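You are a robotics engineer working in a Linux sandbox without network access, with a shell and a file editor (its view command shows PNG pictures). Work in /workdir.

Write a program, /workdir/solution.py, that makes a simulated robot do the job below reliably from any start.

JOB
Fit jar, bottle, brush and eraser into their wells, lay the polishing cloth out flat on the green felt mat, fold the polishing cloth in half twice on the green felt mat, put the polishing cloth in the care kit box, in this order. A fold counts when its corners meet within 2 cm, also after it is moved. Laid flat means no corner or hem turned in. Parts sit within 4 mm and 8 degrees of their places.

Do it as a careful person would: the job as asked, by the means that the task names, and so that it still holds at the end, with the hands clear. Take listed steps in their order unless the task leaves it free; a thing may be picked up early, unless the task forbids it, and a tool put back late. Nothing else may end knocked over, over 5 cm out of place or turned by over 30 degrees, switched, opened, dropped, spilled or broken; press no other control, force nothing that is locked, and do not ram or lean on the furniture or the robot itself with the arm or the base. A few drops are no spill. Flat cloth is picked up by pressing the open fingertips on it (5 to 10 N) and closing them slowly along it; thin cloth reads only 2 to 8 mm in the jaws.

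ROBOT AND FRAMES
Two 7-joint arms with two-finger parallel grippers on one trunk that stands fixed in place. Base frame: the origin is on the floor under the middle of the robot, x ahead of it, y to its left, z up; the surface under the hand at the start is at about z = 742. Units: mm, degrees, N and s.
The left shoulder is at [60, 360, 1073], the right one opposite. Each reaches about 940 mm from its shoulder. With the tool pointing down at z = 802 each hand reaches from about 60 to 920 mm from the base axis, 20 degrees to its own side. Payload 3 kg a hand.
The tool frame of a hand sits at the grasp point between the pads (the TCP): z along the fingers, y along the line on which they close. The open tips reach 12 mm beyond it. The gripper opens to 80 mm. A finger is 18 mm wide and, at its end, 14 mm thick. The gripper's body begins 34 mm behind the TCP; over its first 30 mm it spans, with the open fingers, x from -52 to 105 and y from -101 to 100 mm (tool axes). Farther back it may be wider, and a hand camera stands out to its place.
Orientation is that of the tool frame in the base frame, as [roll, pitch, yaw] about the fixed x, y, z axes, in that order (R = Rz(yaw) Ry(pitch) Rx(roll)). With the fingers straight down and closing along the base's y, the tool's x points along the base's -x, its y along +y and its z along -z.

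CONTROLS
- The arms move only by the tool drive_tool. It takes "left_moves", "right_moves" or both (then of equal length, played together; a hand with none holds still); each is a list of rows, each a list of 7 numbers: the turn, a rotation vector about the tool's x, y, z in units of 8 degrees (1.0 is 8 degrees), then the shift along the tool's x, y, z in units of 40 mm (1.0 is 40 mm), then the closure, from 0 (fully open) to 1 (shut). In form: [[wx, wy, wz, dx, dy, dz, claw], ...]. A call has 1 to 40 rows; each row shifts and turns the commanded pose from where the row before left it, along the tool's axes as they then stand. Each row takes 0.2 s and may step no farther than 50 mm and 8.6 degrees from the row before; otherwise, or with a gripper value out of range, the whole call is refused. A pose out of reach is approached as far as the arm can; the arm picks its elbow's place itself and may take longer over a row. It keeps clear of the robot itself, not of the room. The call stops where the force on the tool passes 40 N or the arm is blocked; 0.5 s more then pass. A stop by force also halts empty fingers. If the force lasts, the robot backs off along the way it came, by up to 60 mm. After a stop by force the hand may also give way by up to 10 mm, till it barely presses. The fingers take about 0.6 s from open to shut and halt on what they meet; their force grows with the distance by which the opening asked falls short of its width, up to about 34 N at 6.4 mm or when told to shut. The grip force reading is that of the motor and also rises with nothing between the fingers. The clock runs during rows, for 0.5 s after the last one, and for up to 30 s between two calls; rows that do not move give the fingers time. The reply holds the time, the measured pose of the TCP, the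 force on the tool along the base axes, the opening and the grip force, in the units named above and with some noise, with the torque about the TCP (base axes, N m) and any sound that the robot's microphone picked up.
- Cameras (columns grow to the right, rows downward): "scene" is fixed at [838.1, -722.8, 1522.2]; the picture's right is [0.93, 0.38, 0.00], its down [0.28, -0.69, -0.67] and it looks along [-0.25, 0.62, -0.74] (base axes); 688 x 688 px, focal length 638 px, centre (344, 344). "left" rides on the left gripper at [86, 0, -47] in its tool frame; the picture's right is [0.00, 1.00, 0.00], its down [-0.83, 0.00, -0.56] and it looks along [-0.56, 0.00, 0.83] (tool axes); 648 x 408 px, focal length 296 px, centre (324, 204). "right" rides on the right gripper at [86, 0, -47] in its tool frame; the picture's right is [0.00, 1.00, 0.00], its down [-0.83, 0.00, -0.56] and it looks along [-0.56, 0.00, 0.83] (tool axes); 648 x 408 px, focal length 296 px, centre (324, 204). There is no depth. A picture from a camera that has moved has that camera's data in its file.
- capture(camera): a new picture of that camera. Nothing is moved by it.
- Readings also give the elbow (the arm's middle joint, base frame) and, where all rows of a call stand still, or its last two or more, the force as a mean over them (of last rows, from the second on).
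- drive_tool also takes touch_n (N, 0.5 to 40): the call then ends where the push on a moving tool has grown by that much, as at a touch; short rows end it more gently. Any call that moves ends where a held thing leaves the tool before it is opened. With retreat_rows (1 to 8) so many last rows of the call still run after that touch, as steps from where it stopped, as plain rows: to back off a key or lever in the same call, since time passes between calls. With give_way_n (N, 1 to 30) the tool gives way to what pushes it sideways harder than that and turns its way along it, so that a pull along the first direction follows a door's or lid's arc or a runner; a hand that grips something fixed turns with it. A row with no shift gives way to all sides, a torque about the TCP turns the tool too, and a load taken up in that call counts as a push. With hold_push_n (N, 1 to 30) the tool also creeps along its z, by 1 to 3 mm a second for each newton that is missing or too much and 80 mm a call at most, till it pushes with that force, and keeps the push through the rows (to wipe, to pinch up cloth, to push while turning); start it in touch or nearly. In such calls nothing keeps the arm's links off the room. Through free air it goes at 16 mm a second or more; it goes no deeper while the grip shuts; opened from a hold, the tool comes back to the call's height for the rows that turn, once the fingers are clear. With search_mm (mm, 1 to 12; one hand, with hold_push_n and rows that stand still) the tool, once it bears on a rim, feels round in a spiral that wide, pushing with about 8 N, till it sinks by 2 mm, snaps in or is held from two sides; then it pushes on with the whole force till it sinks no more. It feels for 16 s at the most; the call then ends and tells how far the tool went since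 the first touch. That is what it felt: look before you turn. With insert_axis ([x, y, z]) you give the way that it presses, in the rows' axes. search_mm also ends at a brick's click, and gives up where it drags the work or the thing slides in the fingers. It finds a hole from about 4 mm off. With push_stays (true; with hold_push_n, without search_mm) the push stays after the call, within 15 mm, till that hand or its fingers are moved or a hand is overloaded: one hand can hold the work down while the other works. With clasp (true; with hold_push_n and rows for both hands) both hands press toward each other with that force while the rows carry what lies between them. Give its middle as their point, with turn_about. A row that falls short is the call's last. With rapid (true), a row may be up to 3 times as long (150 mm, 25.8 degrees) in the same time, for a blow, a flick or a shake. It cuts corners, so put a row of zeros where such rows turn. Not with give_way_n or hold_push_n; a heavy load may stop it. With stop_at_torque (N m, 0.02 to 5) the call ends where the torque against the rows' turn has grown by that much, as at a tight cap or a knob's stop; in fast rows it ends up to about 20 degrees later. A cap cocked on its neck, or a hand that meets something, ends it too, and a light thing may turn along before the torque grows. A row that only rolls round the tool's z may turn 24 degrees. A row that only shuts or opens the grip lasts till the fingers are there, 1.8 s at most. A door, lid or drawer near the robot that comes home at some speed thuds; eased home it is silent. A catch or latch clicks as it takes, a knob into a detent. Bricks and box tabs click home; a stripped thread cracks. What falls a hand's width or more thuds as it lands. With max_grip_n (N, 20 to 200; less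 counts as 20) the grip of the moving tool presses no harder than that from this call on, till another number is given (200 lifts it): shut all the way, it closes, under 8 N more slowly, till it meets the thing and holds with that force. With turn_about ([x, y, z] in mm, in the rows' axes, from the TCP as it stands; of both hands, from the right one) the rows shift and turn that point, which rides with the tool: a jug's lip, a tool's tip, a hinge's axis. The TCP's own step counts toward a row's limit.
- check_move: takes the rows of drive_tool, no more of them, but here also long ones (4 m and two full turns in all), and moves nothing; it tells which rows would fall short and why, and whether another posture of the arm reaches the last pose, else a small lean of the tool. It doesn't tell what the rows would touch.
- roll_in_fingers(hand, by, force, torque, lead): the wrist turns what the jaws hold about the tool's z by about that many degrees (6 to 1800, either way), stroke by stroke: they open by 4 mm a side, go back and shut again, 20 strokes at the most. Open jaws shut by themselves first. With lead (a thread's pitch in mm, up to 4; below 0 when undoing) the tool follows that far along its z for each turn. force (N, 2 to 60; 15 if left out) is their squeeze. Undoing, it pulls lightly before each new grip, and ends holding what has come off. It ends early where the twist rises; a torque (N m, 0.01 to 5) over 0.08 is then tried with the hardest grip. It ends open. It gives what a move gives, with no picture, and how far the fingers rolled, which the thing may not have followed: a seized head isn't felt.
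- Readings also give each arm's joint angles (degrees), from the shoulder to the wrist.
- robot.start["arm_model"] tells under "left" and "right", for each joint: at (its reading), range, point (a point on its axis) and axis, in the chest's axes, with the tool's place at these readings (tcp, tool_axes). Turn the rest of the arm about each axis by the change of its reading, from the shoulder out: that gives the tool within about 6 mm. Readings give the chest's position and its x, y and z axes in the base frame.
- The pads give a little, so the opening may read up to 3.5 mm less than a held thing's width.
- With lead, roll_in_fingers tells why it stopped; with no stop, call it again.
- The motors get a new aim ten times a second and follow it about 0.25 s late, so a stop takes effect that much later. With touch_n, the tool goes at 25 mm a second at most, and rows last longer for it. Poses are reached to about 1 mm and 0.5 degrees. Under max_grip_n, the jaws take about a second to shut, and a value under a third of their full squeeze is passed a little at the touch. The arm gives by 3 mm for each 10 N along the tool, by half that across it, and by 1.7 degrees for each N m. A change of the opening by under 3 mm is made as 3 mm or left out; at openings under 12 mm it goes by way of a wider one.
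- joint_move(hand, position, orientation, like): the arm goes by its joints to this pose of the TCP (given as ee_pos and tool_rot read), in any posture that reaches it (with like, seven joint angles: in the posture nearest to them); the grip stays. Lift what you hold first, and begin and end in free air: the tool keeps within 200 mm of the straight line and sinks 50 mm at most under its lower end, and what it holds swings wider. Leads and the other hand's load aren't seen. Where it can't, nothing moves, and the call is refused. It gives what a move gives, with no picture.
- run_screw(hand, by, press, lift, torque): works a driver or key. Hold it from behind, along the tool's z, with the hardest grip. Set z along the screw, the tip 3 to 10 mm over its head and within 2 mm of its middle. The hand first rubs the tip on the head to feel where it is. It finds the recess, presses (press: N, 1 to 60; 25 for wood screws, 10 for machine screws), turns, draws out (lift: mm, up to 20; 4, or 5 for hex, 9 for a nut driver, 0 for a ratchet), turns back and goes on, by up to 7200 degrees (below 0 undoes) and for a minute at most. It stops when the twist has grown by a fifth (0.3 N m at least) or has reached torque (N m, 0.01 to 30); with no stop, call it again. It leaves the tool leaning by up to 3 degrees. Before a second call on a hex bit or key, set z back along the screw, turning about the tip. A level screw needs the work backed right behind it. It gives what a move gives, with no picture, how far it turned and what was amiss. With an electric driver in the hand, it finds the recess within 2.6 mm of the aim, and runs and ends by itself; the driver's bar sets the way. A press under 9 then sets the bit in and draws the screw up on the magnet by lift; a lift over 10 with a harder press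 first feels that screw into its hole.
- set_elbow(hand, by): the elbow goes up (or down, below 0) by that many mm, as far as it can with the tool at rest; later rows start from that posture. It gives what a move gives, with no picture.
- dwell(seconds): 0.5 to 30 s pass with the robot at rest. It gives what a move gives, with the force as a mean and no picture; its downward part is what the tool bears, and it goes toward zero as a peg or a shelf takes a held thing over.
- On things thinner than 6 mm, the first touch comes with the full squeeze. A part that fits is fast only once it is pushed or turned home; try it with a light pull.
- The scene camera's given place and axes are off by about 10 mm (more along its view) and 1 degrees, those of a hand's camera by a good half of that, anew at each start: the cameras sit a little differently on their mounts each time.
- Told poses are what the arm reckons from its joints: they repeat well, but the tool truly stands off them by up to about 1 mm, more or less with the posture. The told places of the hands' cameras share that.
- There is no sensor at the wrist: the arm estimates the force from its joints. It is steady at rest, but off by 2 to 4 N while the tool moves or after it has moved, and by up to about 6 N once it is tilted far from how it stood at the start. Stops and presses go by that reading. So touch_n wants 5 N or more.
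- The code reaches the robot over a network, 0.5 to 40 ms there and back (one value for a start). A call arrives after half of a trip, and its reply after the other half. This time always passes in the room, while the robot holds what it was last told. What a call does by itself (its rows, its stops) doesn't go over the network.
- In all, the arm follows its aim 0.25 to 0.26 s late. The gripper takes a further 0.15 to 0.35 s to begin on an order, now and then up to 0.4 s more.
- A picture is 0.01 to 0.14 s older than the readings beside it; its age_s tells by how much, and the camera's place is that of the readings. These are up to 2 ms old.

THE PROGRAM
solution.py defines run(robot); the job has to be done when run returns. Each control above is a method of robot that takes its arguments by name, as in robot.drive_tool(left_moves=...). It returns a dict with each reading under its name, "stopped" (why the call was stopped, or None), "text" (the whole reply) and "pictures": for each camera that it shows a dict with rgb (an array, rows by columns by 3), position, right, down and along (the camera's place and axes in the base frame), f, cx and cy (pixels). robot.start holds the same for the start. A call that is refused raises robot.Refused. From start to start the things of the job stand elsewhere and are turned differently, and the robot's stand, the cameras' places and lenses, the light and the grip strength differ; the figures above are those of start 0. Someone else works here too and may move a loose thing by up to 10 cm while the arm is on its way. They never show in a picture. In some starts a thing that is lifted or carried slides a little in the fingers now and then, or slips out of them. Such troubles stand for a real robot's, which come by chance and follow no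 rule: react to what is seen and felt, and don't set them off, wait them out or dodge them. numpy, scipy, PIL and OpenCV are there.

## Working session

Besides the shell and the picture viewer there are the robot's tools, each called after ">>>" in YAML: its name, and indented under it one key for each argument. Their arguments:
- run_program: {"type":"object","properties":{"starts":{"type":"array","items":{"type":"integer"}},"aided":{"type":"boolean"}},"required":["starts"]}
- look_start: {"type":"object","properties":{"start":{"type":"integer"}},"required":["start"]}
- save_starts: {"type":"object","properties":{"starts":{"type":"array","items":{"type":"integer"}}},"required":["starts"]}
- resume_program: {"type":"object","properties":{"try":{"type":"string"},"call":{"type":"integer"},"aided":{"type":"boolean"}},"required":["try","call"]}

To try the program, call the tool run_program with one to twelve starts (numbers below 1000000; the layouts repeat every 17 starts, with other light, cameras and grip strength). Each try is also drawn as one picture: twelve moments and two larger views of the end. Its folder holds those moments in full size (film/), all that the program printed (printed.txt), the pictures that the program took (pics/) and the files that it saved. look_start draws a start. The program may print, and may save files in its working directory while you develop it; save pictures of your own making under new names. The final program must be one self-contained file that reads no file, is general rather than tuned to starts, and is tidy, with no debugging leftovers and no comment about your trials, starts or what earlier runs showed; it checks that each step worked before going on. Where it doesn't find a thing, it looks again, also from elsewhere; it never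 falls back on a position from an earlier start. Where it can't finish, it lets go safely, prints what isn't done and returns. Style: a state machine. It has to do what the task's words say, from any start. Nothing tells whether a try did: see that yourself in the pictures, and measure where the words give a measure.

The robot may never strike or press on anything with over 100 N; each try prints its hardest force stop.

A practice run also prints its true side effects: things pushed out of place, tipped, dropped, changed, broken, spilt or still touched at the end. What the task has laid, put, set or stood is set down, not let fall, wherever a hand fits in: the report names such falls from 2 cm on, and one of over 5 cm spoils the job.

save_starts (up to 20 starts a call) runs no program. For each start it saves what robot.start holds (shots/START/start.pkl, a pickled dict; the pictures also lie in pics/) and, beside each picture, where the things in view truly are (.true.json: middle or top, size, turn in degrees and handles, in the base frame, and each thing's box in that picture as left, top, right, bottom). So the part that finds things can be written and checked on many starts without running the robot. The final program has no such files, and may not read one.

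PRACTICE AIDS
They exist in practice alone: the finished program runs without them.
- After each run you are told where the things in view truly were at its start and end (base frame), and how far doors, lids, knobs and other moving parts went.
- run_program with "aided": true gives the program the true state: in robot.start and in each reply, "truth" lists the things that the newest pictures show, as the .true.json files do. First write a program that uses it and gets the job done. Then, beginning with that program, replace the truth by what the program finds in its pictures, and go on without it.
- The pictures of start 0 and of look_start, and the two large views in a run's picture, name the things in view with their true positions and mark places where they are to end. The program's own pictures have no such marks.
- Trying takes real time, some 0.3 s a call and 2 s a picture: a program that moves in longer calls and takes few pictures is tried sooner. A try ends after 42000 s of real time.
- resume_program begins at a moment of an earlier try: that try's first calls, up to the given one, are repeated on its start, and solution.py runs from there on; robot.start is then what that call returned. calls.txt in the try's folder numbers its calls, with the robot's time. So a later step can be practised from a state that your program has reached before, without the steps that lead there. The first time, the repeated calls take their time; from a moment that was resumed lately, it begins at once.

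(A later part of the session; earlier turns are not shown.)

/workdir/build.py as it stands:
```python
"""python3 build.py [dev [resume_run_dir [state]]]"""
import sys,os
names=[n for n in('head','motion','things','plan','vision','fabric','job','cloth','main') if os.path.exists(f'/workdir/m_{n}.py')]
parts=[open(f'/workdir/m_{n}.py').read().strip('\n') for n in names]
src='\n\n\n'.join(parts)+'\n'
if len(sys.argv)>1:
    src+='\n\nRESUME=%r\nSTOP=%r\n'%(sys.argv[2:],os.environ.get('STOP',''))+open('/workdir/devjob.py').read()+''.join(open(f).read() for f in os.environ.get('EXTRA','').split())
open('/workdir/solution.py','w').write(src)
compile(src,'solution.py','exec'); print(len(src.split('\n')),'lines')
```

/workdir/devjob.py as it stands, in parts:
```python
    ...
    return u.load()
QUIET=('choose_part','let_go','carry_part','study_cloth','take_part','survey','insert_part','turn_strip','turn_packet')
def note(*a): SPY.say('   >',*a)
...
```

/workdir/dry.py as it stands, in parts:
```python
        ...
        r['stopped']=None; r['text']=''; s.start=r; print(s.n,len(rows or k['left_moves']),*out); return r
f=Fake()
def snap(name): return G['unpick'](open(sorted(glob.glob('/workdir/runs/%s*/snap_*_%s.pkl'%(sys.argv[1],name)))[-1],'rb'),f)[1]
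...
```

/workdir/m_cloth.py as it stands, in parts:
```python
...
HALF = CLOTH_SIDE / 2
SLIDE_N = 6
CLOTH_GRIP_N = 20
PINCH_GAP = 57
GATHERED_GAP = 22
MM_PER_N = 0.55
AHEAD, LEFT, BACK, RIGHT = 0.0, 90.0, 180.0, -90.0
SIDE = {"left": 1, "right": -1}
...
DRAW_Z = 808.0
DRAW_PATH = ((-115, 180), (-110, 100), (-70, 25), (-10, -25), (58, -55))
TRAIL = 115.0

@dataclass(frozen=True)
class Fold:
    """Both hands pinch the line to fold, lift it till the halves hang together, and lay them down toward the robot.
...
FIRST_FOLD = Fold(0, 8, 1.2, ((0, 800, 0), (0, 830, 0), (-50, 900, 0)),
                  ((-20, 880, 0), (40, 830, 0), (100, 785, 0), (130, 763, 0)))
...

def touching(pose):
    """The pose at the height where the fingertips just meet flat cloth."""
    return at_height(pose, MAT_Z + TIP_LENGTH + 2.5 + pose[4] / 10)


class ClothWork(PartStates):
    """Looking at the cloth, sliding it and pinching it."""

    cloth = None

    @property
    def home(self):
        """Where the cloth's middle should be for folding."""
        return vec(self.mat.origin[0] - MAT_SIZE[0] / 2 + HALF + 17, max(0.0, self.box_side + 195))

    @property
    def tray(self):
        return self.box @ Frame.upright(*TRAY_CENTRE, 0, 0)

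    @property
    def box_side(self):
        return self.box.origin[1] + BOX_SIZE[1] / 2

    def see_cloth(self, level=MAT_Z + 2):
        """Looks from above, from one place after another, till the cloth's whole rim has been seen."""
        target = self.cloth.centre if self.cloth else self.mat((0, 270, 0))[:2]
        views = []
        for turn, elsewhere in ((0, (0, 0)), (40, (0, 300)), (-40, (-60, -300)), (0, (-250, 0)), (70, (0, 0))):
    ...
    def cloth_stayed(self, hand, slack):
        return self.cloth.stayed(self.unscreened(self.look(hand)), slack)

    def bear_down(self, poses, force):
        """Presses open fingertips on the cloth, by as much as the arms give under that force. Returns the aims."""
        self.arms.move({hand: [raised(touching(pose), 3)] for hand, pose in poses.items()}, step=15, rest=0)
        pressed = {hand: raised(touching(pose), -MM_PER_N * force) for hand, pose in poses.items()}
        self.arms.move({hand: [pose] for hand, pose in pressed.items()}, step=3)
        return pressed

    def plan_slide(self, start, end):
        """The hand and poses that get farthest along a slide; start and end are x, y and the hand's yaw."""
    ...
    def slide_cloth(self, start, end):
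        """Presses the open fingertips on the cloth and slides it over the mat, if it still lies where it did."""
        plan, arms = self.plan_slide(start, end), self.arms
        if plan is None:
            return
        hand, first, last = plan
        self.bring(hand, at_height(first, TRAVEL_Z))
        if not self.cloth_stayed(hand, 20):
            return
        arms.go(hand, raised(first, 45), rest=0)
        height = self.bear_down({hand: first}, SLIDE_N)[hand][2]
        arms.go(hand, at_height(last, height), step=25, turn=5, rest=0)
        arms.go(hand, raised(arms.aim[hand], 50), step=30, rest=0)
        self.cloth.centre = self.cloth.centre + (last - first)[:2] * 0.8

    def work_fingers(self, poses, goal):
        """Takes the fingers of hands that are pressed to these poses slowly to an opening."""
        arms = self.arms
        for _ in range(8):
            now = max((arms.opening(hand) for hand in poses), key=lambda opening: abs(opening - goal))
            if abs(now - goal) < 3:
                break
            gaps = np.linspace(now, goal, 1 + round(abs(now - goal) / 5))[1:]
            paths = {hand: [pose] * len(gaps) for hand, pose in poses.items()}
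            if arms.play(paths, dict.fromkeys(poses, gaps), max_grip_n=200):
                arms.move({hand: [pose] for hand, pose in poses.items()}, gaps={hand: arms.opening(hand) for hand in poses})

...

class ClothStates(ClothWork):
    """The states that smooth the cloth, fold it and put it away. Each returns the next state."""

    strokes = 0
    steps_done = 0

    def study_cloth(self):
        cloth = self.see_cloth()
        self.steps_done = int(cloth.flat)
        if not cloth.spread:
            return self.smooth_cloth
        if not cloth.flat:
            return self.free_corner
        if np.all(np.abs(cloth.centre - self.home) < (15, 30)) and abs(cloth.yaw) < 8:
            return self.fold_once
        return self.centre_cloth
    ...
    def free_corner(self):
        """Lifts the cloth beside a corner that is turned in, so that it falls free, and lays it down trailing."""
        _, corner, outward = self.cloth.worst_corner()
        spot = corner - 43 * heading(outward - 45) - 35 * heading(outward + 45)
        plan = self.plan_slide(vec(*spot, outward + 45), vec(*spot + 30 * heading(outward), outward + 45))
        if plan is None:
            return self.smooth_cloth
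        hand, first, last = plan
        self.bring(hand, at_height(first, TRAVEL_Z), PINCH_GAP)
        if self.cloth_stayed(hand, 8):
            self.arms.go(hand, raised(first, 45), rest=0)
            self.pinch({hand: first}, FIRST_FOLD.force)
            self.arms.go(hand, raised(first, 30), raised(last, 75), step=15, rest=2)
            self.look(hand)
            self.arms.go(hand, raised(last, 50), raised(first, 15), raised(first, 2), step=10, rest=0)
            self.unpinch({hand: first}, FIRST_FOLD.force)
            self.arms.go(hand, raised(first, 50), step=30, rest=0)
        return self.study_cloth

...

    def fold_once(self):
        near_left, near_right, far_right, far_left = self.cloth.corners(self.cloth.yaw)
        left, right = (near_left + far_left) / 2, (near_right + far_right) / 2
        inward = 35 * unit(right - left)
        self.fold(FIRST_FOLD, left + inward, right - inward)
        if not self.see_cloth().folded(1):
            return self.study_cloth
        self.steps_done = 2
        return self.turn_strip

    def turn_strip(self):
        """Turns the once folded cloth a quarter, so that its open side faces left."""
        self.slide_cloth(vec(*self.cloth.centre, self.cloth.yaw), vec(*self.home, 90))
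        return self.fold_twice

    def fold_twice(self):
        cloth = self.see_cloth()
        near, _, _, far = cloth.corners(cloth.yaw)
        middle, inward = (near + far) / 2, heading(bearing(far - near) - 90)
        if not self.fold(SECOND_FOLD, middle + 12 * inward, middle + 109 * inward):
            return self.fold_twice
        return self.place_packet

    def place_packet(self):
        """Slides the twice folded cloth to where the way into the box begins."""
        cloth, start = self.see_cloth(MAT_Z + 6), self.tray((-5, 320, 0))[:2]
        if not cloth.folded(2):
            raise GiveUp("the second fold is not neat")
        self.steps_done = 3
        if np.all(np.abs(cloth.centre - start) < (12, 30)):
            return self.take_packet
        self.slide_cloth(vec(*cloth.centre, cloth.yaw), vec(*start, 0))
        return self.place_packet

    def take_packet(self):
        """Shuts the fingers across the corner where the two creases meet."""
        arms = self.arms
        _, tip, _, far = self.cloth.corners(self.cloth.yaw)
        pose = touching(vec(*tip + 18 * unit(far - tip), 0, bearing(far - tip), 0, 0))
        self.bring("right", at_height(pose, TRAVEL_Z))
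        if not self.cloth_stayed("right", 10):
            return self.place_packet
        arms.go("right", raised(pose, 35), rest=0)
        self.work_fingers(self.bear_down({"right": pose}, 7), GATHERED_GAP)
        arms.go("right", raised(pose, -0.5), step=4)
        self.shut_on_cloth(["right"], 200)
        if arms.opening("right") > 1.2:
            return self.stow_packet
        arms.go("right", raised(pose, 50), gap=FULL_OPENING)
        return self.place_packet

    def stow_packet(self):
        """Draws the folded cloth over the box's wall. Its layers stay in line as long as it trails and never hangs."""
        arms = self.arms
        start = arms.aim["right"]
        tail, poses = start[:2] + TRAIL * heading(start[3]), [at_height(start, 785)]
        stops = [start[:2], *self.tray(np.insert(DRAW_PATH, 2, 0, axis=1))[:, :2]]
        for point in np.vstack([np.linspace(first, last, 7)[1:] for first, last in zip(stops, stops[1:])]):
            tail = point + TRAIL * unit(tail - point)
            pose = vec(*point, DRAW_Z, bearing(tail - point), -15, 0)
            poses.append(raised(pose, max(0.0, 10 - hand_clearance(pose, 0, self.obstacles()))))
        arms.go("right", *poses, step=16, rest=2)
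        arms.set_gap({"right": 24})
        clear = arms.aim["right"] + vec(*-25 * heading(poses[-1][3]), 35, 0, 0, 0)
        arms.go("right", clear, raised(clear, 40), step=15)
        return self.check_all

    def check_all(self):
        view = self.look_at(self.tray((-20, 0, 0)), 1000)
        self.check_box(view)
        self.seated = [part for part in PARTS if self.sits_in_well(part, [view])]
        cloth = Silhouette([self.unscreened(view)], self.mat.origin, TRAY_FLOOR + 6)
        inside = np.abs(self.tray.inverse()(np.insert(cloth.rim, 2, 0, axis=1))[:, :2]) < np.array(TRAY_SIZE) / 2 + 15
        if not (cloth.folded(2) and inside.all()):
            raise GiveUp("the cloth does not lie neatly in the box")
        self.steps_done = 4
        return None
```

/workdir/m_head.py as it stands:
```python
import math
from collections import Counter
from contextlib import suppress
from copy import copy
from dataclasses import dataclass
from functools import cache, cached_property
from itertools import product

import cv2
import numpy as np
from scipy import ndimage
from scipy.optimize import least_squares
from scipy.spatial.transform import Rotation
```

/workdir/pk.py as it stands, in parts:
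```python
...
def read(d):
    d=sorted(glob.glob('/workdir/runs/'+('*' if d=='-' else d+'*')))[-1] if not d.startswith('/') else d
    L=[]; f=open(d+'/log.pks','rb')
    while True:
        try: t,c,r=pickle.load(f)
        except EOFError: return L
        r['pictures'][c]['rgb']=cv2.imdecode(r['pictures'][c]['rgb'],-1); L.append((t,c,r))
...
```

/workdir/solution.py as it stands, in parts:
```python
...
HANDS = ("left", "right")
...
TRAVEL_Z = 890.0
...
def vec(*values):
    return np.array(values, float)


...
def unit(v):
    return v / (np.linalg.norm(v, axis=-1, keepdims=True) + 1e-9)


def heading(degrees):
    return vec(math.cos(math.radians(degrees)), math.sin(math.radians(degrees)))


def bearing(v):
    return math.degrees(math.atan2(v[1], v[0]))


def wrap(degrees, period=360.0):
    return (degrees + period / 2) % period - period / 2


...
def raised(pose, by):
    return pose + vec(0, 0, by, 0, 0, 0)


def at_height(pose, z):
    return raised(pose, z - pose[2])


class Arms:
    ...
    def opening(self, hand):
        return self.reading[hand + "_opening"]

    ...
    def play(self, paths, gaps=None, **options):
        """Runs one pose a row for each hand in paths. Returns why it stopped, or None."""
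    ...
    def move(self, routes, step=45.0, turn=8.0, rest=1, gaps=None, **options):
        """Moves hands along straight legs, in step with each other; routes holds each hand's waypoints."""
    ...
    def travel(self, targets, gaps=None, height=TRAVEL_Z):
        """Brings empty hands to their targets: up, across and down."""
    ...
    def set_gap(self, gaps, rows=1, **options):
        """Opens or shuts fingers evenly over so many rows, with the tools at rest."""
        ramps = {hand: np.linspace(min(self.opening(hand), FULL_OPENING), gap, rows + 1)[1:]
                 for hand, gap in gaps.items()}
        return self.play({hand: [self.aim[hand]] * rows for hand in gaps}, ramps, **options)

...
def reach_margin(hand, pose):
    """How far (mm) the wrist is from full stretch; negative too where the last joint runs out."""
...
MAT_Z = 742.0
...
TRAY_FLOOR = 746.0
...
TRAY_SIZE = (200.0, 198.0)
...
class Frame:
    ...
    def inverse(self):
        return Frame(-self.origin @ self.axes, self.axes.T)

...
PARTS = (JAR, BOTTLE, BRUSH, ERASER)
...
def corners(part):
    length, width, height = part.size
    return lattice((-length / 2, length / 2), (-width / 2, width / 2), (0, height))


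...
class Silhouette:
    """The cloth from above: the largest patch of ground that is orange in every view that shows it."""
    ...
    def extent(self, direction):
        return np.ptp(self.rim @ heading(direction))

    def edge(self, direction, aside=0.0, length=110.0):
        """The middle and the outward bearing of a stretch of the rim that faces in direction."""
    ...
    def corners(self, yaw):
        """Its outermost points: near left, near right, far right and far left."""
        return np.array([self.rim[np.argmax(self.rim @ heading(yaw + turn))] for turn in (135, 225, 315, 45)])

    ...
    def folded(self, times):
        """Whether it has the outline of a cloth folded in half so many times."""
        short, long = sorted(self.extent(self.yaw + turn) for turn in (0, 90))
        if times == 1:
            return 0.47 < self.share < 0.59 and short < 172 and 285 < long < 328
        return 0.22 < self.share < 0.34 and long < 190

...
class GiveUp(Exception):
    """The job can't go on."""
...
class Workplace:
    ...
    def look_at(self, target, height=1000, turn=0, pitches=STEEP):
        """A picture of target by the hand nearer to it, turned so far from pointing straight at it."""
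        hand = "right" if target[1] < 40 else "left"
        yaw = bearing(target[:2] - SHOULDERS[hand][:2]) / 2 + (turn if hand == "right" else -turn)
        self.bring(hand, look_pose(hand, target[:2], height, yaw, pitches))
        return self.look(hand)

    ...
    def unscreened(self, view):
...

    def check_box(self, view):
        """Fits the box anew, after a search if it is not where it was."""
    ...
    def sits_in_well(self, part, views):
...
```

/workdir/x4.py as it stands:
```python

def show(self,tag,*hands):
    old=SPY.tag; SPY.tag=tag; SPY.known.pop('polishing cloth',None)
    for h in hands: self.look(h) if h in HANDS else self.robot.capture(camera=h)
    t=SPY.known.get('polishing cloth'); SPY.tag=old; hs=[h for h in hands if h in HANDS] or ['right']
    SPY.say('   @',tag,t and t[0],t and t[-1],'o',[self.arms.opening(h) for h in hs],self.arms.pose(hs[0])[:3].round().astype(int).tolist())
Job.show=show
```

```bash
cd /workdir; cp m_cloth.py old_cloth6.txt; python3 - <<'E'
s=open('m_cloth.py').read()
a=s.index('@dataclass(frozen=True)\nclass Fold:'); b=s.index('def touching(pose)')
s=s[:a].rstrip('\n')+'''

# The ways of both hands through a fold: how far toward the robot, how high, and how far the fingers lean back.
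LIFTING = ((0, 800, 0), (0, 830, 0), (-50, 900, 0))
LAYING = ((-20, 880, 0), (40, 830, 0), (100, 785, 0), (130, 763, 0))
TURNING_OVER = ((15, 795, 0), (60, 830, 12), (115, 845, 28), (170, 835, 42), (205, 820, 50), (228, 811, 50))


'''+s[b:]
s=s.replace('''CLOTH_GRIP_N = 20
PINCH_GAP = 57
''','''PINCH_N = 8
CLOTH_GRIP_N = 20
PINCH_GAP = 57
SCOOP_GAP = 45
SCOOP_DEPTH = 36
''')
s=s.replace('''class ClothWork(PartStates):''','''def facing_hands(points, yaw, pitch=0.0, lean=0.0):
    """Poses of both hands over a left and a right point, with the fingers closing along yaw."""
    return {hand: vec(*point, MAT_Z + 45, yaw - 90 * SIDE[hand], pitch, SIDE[hand] * lean) for hand, point in zip(HANDS, points)}


def drawn_apart(poses):
    return {hand: at_height(pose, TRAVEL_Z) - vec(*50 * heading(pose[3]), 0, 0, 0, 0) for hand, pose in poses.items()}


class ClothWork(PartStates):''')
s=s.replace('''    @property
    def tray(self):''','''    @property
    def strip_home(self):
        """Where the once folded cloth's middle should be, with its far end within reach of both hands."""
        x, y = self.home
        while reach_margin("right", vec(x + HALF - 12, y - 50, MAT_Z + 16, 90, 20, 3)) < -2:
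            x -= 2
        return vec(x, y)

    @property
    def tray(self):''')
s=s.replace('''        """Presses the open fingertips on the cloth and slides it over the mat, if it still lies where it did."""
        plan, arms = self.plan_slide(start, end), self.arms
        if plan is None:
            return
''','''        """Slides the cloth under the open fingertips, if it still lies where it did. Returns how far that turned it."""
        plan, arms = self.plan_slide(start, end), self.arms
        if plan is None:
            return 0.0
''').replace('''        if not self.cloth_stayed(hand, 20):
            return
''','''        if not self.cloth_stayed(hand, 20):
            return 0.0
''').replace('''(last - first)[:2] * 0.8
''','''(last - first)[:2] * 0.8
        return last[3] - first[3]
''')
a=s.index('    def work_fingers('); b=s.index('class ClothStates(')
s=s[:a]+'''    def work_fingers(self, poses, goal, drift=(0, 0)):
        """Takes the fingers of pressed hands slowly to an opening; the hands drift by so much for each mm of it."""
        arms, first = self.arms, max(map(self.arms.opening, poses))

        def paths(gaps):
            return {hand: [pose + (first - gap) * vec(*drift, 0, 0, 0, 0) for gap in gaps] for hand, pose in poses.items()}

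        for _ in range(8):
            now = max(map(arms.opening, poses), key=lambda opening: abs(opening - goal))
            if abs(now - goal) < 3:
                break
            gaps = np.linspace(now, goal, 1 + round(abs(now - goal) / 5))[1:]
            if arms.play(paths(gaps), dict.fromkeys(poses, gaps), max_grip_n=200):
                arms.move(paths([max(map(arms.opening, poses))]), gaps={hand: arms.opening(hand) for hand in poses})

    def pinch(self, poses):
        """Gathers a ridge under the pressed fingertips, then takes the pressure off and shuts them on it."""
        self.work_fingers(self.bear_down(poses, PINCH_N), GATHERED_GAP)
        for _ in range(3):
            if not self.arms.move({hand: [raised(touching(pose), 2)] for hand, pose in poses.items()}, step=4):
                break
        self.shut_on_cloth(poses)

    def unpinch(self, poses):
        """Lets a pinched ridge go and spreads it flat again."""
        self.arms.set_gap(dict.fromkeys(poses, GATHERED_GAP))
        self.work_fingers(self.bear_down(poses, PINCH_N), PINCH_GAP)

    def scoop(self, poses, inward):
        """One finger of each hand holds the cloth down while the other sweeps its hem up. Returns the poses then."""
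        self.work_fingers(self.bear_down(poses, PINCH_N), 16, inward / 2)
        shut = {hand: touching(pose) + vec(*inward * (SCOOP_GAP - 12) / 2, 0, 0, 0, 0) for hand, pose in poses.items()}
        self.arms.move({hand: [pose] for hand, pose in shut.items()}, step=4)
        self.shut_on_cloth(poses)
        return shut

    def shut_on_cloth(self, hands, force=CLOTH_GRIP_N):
        for _ in range(4):
            stopped = self.arms.set_gap(dict.fromkeys(hands, 0), max_grip_n=force)
            if not stopped and all(self.arms.opening(hand) < 10 for hand in hands):
                break

    def holding_cloth(self, hands):
        """Whether each of the hands has two layers or more between its fingers."""
        return all(1.6 < self.arms.opening(hand) < 10 for hand in hands)

    def bring_both(self, poses, gap):
        """Brings both hands to their poses over the cloth, if it still lies where it did. Returns whether it does."""
        self.arms.travel(drawn_apart(poses), dict.fromkeys(HANDS, gap))
        stayed = all(self.cloth_stayed(hand, 13) for hand in HANDS)
        if stayed:
            self.arms.move({hand: [pose] for hand, pose in poses.items()}, step=30)
        return stayed

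    def carry_cloth(self, poses, inward, rows, **options):
        self.arms.move({hand: [vec(*pose[:2] + inward * way, z, *pose[3:5], SIDE[hand] * lean) for way, z, lean in rows]
                        for hand, pose in poses.items()}, **options)

    def release_cloth(self, poses, away):
        """Opens both hands a little, draws them off the cloth and takes them back over poses."""
        self.arms.set_gap(dict.fromkeys(HANDS, 24))
        self.arms.move({hand: [self.arms.aim[hand] + vec(*away, 35, 0, 0, 0)] for hand in HANDS}, step=15, rest=0)
        self.arms.move({hand: [pose] for hand, pose in drawn_apart(poses).items()}, rest=0)


'''+s[b:]
s=s.replace('self.pinch({hand: first}, FIRST_FOLD.force)','self.pinch({hand: first})').replace('self.unpinch({hand: first}, FIRST_FOLD.force)','self.unpinch({hand: first})')
s=s.replace('''    steps_done = 0

''','''    steps_done = 0
    packet_turn = 0.0

''')
a=s.index('    def fold_once(self)'); b=s.index('    def take_packet(self)')
s=s[:a]+'''    def fold_once(self):
        """Pinches the middle line, lifts it till the halves hang together, and lays them down toward the robot."""
        near_left, near_right, far_right, far_left = self.cloth.corners(self.cloth.yaw)
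        left, right = (near_left + far_left) / 2, (near_right + far_right) / 2
        across = unit(right - left)
        poses, inward = facing_hands((left + 35 * across, right - 35 * across), bearing(across) + 90), heading(bearing(across) - 90)
        if not self.bring_both(poses, PINCH_GAP):
            return self.study_cloth
        self.pinch(poses)
        if not self.holding_cloth(HANDS):
            self.unpinch(poses)
            return self.study_cloth
        self.carry_cloth(poses, inward, LIFTING, step=22, rest=2)
        self.carry_cloth(poses, inward, LAYING, step=15, rest=0)
        self.release_cloth(poses, 0 * inward)
        self.cloth.centre = self.cloth.centre + 70 * inward
        return self.place_strip

    def place_strip(self):
        """Turns the once folded cloth a quarter, so that its open side faces left."""
        cloth = self.see_cloth()
        if not cloth.folded(1):
            return self.study_cloth
        self.steps_done = 2
        yaw = cloth.yaw + 90 * (cloth.extent(AHEAD) > cloth.extent(LEFT))
        ahead, aside = cloth.centre - self.strip_home
        if -20 < ahead < 6 and abs(aside) < 10 and abs(yaw - 90) < 5:
            return self.fold_twice
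        self.slide_cloth(vec(*cloth.centre, yaw), vec(*self.strip_home, 90))
        return self.place_strip

    def fold_twice(self):
        """Takes up both layers of the far end, turns it over and lets it sink onto the near end."""
        cloth = self.cloth
        near_left, _, _, far_left = cloth.corners(cloth.yaw)
        inward, far, near = unit(near_left - far_left), cloth.edge(cloth.yaw)[0], cloth.edge(cloth.yaw + BACK)[0]
        start = far_left + inward * ((far - far_left) @ inward + SCOOP_DEPTH - SCOOP_GAP / 2)
        yaw = bearing(-inward)
        poses = facing_hands([start + inset * heading(yaw + RIGHT) for inset in (20, 124)], yaw, 20, -3)
        if not self.bring_both(poses, SCOOP_GAP):
            return self.place_strip
        shut = self.scoop(poses, inward)
        rows = np.array(TURNING_OVER) * (((near - far) @ inward - 78) / TURNING_OVER[-1][0], 1, 1)
        self.carry_cloth(shut, inward, rows[:1], step=18)
        if not self.holding_cloth(HANDS):
            self.carry_cloth(shut, inward, [(-15, 775, 0)], step=15)
            self.release_cloth(poses, -20 * inward)
            return self.place_strip
        self.carry_cloth(shut, inward, rows[1:], step=18)
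        self.release_cloth(poses, 40 * inward)
        self.cloth.centre, self.packet_turn = cloth.centre + 70 * inward, 90.0
        return self.place_packet

    def place_packet(self):
        """Slides the twice folded cloth to where the way into the box begins, with its closed corner near right."""
        cloth, start = self.see_cloth(MAT_Z + 6), self.tray((-5, 320, 0))[:2]
        if cloth.folded(1):
            return self.place_strip
        if not cloth.folded(2):
            raise GiveUp("the second fold is not neat")
        self.steps_done = 3
        self.packet_turn += wrap(cloth.yaw - self.packet_turn, 90)
        if np.all(np.abs(cloth.centre - start) < (12, 30)) and abs(self.packet_turn) < 10:
            return self.take_packet
        self.packet_turn += self.slide_cloth(vec(*cloth.centre, self.packet_turn), vec(*start, 0))
        return self.place_packet

'''+s[b:]
s=s.replace('if arms.opening("right") > 1.2:','if self.holding_cloth(["right"]):')
a=s.index('    def check_all(self)')
s=s[:a]+'''    def check_packet(self):
        view = self.look_at(self.tray((-20, 0, 0)), 1000)
        self.check_box(view)
        cloth = Silhouette([self.unscreened(view)], self.mat.origin, TRAY_FLOOR + 6)
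        inside = np.abs(self.tray.inverse()(np.insert(cloth.rim, 2, 0, axis=1))[:, :2]) < np.array(TRAY_SIZE) / 2 + 15
        if not (cloth.folded(2) and inside.all()):
            raise GiveUp("the cloth does not lie neatly in the box")
        self.steps_done = 4
        return self.check_parts

    def check_parts(self):
        """Sees, from as many sides as it takes, that every part still sits in its well."""
        doubtful = PARTS
        for turn in (0, 70, 140, -60):
            view = self.look_at(self.box((100, 0, 0)), 905, turn)
            self.check_box(view)
            doubtful = [part for part in doubtful if not self.sits_in_well(part, [view])]
            if not doubtful:
                break
        self.seated = [part for part in PARTS if part not in doubtful]
        return None
'''
s=s.replace('return self.check_all','return self.check_packet')
s=s.replace('DRAW_PATH = ((-115, 180), (-110, 100), (-70, 25), (-10, -25), (58, -55))','DRAW_PATH = ((-115, 180), (-110, 103), (-70, 31), (-10, -17), (55, -47))')
open('m_cloth.py','w').write(s)
E
cat > x7.py <<'E'

_carry=ClothWork.carry_cloth
def carry_shown(self,poses,inward,rows,**k):
    if SPY.tag=='fold_twice' and len(rows)==1: self.show('shut','left')
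    _carry(self,poses,inward,rows,**k)
    if SPY.tag=='fold_twice': self.show('lifted' if len(rows)==1 else 'over','left')
ClothWork.carry_cloth=carry_shown
_rel=ClothWork.release_cloth
def rel_shown(self,*a):
    _rel(self,*a)
    if SPY.tag=='fold_twice': self.show('after','left')
ClothWork.release_cloth=rel_shown
E
sed -i "s/'turn_strip','turn_packet')/'place_strip','place_packet')/" devjob.py
EXTRA="x4.py x7.py" python3 build.py dev; python3 dry.py 081_start126 fold_once place_strip:turn_strip place_strip:fold_twice fold_twice:stow_cloth:0,660,0 2>&1 | cut -c1-170 | tail -70; python3 -m pyflakes solution.py 2>/dev/null | head
```

```text
1829 lines
== fold_once [668.2   2.4] -0.39788818359375
1 1 l [431, 419, 1000, 0, 0, 0] o80 reach 229 body 291 r [568, -40, 1030, 56, -20, 0] o80 reach 98 body 261
2 13 l [673, 170, 890, -93, 0, 0] o57 reach 152 body 182 r [657, -161, 890, 87, 0, 0] o57 reach 108 body 109
3 5 l [671, 121, 787, -93, 0, 0] o57 reach 133 body 79 r [659, -111, 787, 87, 0, 0] o57 reach 140 body 53
4 2 l [671, 121, 760, -93, 0, 0] o57 reach 128 body 52 r [659, -111, 760, 87, 0, 0] o57 reach 135 body 47
5 4 l [671, 121, 752, -93, 0, 0] o57 reach 127 body 44 r [659, -111, 752, 87, 0, 0] o57 reach 134 body 44
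6 7 l [671, 121, 752, -93, 0, 0] o22 reach 127 body 44 r [659, -111, 752, 87, 0, 0] o22 reach 134 body 44
7 3 l [671, 121, 758, -93, 0, 0] o22 reach 127 body 47 r [659, -111, 758, 87, 0, 0] o22 reach 134 body 47
8 1 l [671, 121, 758, -93, 0, 0] o4 reach 128 body 50 r [659, -111, 758, 87, 0, 0] o4 reach 135 body 47
Traceback (most recent call last):
  File "/workdir/dry.py", line 34, in <module>
    try: print('->',getattr(job,state)())
                    ~~~~~~~~~~~~~~~~~~^^
  File "solution.py", line 1590, in fold_once
    self.carry_cloth(poses, inward, LIFTING, step=22, rest=2)
    ~~~~~~~~~~~~~~~~^^^^^^^^^^^^^^^^^^^^^^^^^^^^^^^^^^^^^^^^^
  File "solution.py", line 1820, in carry_shown
    if SPY.tag=='fold_twice' and len(rows)==1: self.show('shut','left')
       ^^^
NameError: name 'SPY' is not defined. Did you mean: 'Spy'?
```

```bash
cd /workdir; sed -i 's/@ inward - 78)/@ inward - 72)/' m_cloth.py; sed -i "s/^f=Fake()/f=Fake(); G['SPY']=types.SimpleNamespace(tag='',say=print)/" dry.py; EXTRA="x4.py x7.py" python3 build.py dev; python3 dry.py 081_start126 fold_once place_strip:turn_strip place_strip:fold_twice fold_twice:turn_strip:90,660,0 place_packet:stow_cloth 2>&1 | cut -c1-170 | tail -62; python3 - <<'E'
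exec(open('/workdir/m_head.py').read()+open('/workdir/m_motion.py').read())
for y in (0,28):
    x=718
    while reach_margin("right", vec(x + 151 - 12, y - 50, 758, 90, 20, 3)) < -2: x-=2
    print(y,x)
E
```

```text
1829 lines
== fold_once [668.2   2.4] -0.39788818359375
1 1 l [431, 419, 1000, 0, 0, 0] o80 reach 229 body 291 r [568, -40, 1030, 56, -20, 0] o80 reach 98 body 261
2 13 l [673, 170, 890, -93, 0, 0] o57 reach 152 body 182 r [657, -161, 890, 87, 0, 0] o57 reach 108 body 109
3 5 l [671, 121, 787, -93, 0, 0] o57 reach 133 body 79 r [659, -111, 787, 87, 0, 0] o57 reach 140 body 53
4 2 l [671, 121, 760, -93, 0, 0] o57 reach 128 body 52 r [659, -111, 760, 87, 0, 0] o57 reach 135 body 47
5 4 l [671, 121, 752, -93, 0, 0] o57 reach 127 body 44 r [659, -111, 752, 87, 0, 0] o57 reach 134 body 44
6 7 l [671, 121, 752, -93, 0, 0] o22 reach 127 body 44 r [659, -111, 752, 87, 0, 0] o22 reach 134 body 44
7 3 l [671, 121, 758, -93, 0, 0] o22 reach 127 body 47 r [659, -111, 758, 87, 0, 0] o22 reach 134 body 47
8 1 l [671, 121, 758, -93, 0, 0] o4 reach 128 body 50 r [659, -111, 758, 87, 0, 0] o4 reach 135 body 47
9 10 l [721, 118, 900, -93, 0, 0] o4 reach 89 body 71 r [709, -114, 900, 87, 0, 0] o4 reach 99 body 47
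10 17 l [541, 127, 763, -93, 0, 0] o4 reach 99 body 55 r [529, -105, 763, 87, 0, 0] o4 reach 108 body 52
11 1 l [541, 127, 763, -93, 0, 0] o24 reach 248 body 55 r [529, -105, 763, 87, 0, 0] o24 reach 248 body 54
12 3 l [541, 127, 798, -93, 0, 0] o24 reach 250 body 67 r [529, -105, 798, 87, 0, 0] o24 reach 250 body 54
13 4 l [673, 170, 890, -93, 0, 0] o24 reach 152 body 113 r [657, -161, 890, 87, 0, 0] o24 reach 164 body 87
-> <bound method ClothStates.place_strip of <solution.Job object at 0x7fa31799f8c0>>
== place_strip [597.8   5.6] -2.5076980590820312
14 1 r [584, 15, 1030, 18, -20, 0] o80 reach 51 body 261
15 5 r [598, 6, 890, -3, 0, 0] o80 reach 79 body 168
16 2 r [598, 6, 802, -3, 0, 0] o80 reach 137 body 94
17 3 r [598, 6, 760, -3, 0, 0] o80 reach 134 body 52
18 4 r [598, 6, 753, -3, 0, 0] o80 reach 132 body 45
19 19 r [656, 0, 753, 90, 0, 0] o80 reach 87 body 45
20 2 r [656, 0, 803, 90, 0, 0] o80 reach 91 body 70
-> <bound method ClothStates.place_strip of <solution.Job object at 0x7fa316d15310>>
== place_strip [654.1   1.1] -2.5076980590820312
21 4 r [668, -1, 889, 90, 0, 0] o80 reach 87 body 123
22 13 r [654, 1, 890, -3, 0, 0] o80 reach 88 body 156
23 2 r [654, 1, 802, -3, 0, 0] o80 reach 95 body 94
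24 3 r [654, 1, 760, -3, 0, 0] o80 reach 89 body 52
25 4 r [654, 1, 753, -3, 0, 0] o80 reach 88 body 45
26 19 r [656, 0, 753, 90, 0, 0] o80 reach 87 body 45
27 2 r [656, 0, 803, 90, 0, 0] o80 reach 91 body 70
-> <bound method ClothStates.place_strip of <solution.Job object at 0x7fa30c438a50>>
== fold_twice [660.   0.] -2.5076980590820312
28 1 l [430, 420, 1000, 0, 0, 0] o80 reach 229 body 292 r [584, 15, 1030, 18, -20, 0] o80 reach 51 body 261
29 13 l [805, 95, 890, -93, 20, -3] o45 reach 10 body 143 r [796, -109, 890, 87, 20, 3] o45 reach 29 body 92
30 5 l [803, 45, 787, -93, 20, -3] o45 reach -8 body 40 r [798, -59, 787, 87, 20, 3] o45 reach 7 body 40
31 2 l [803, 45, 762, -93, 20, -3] o45 reach -12 body 14 r [798, -59, 762, 87, 20, 3] o45 reach 3 body 14
32 4 l [803, 45, 754, -93, 20, -3] o45 reach -13 body 7 r [798, -59, 754, 87, 20, 3] o45 reach 1 body 7
33 6 l [788, 45, 754, -93, 20, -3] o16 reach -11 body 7 r [784, -58, 754, 87, 20, 3] o16 reach 4 body 7
34 3 l [786, 46, 758, -93, 20, -3] o16 reach 2 body 9 r [782, -58, 758, 87, 20, 3] o16 reach 16 body 9
35 1 l [786, 46, 758, -93, 20, -3] o4 reach 3 body 11 r [782, -58, 758, 87, 20, 3] o4 reach 17 body 11
36 4 l [771, 46, 795, -93, 20, 0] o4 reach 14 body 24 r [766, -58, 795, 87, 20, 0] o4 reach 27 body 24
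37 18 l [551, 56, 811, -93, 20, 50] o4 reach 54 body 9 r [546, -48, 811, 87, 20, -50] o4 reach 67 body 9
38 1 l [551, 56, 811, -93, 20, 50] o24 reach 279 body 9 r [546, -48, 811, 87, 20, -50] o24 reach 295 body 9
39 4 l [511, 58, 846, -93, 20, 50] o24 reach 280 body 18 r [506, -46, 846, 87, 20, -50] o24 reach 297 body 18
40 7 l [805, 95, 890, -93, 20, -3] o24 reach 10 body 62 r [796, -109, 890, 87, 20, 3] o24 reach 29 body 62
-> <bound method ClothStates.place_packet of <solution.Job object at 0x7fa30d516c40>>
== place_packet [604.2   3.8] 0.0
41 4 r [686, 38, 890, 0, 12, 0] o4 reach 84 body 100
42 3 r [604, 4, 890, 0, 0, 0] o80 reach 113 body 167
43 2 r [604, 4, 802, 0, 0, 0] o80 reach 136 body 94
44 3 r [604, 4, 760, 0, 0, 0] o80 reach 129 body 52
45 4 r [604, 4, 753, 0, 0, 0] o80 reach 128 body 45
46 3 r [610, -50, 753, 0, 0, 0] o80 reach 136 body 45
47 2 r [610, -50, 803, 0, 0, 0] o80 reach 151 body 70
-> <bound method ClothStates.place_packet of <solution.Job object at 0x7fa30d516ea0>>
0 656
28 646
```

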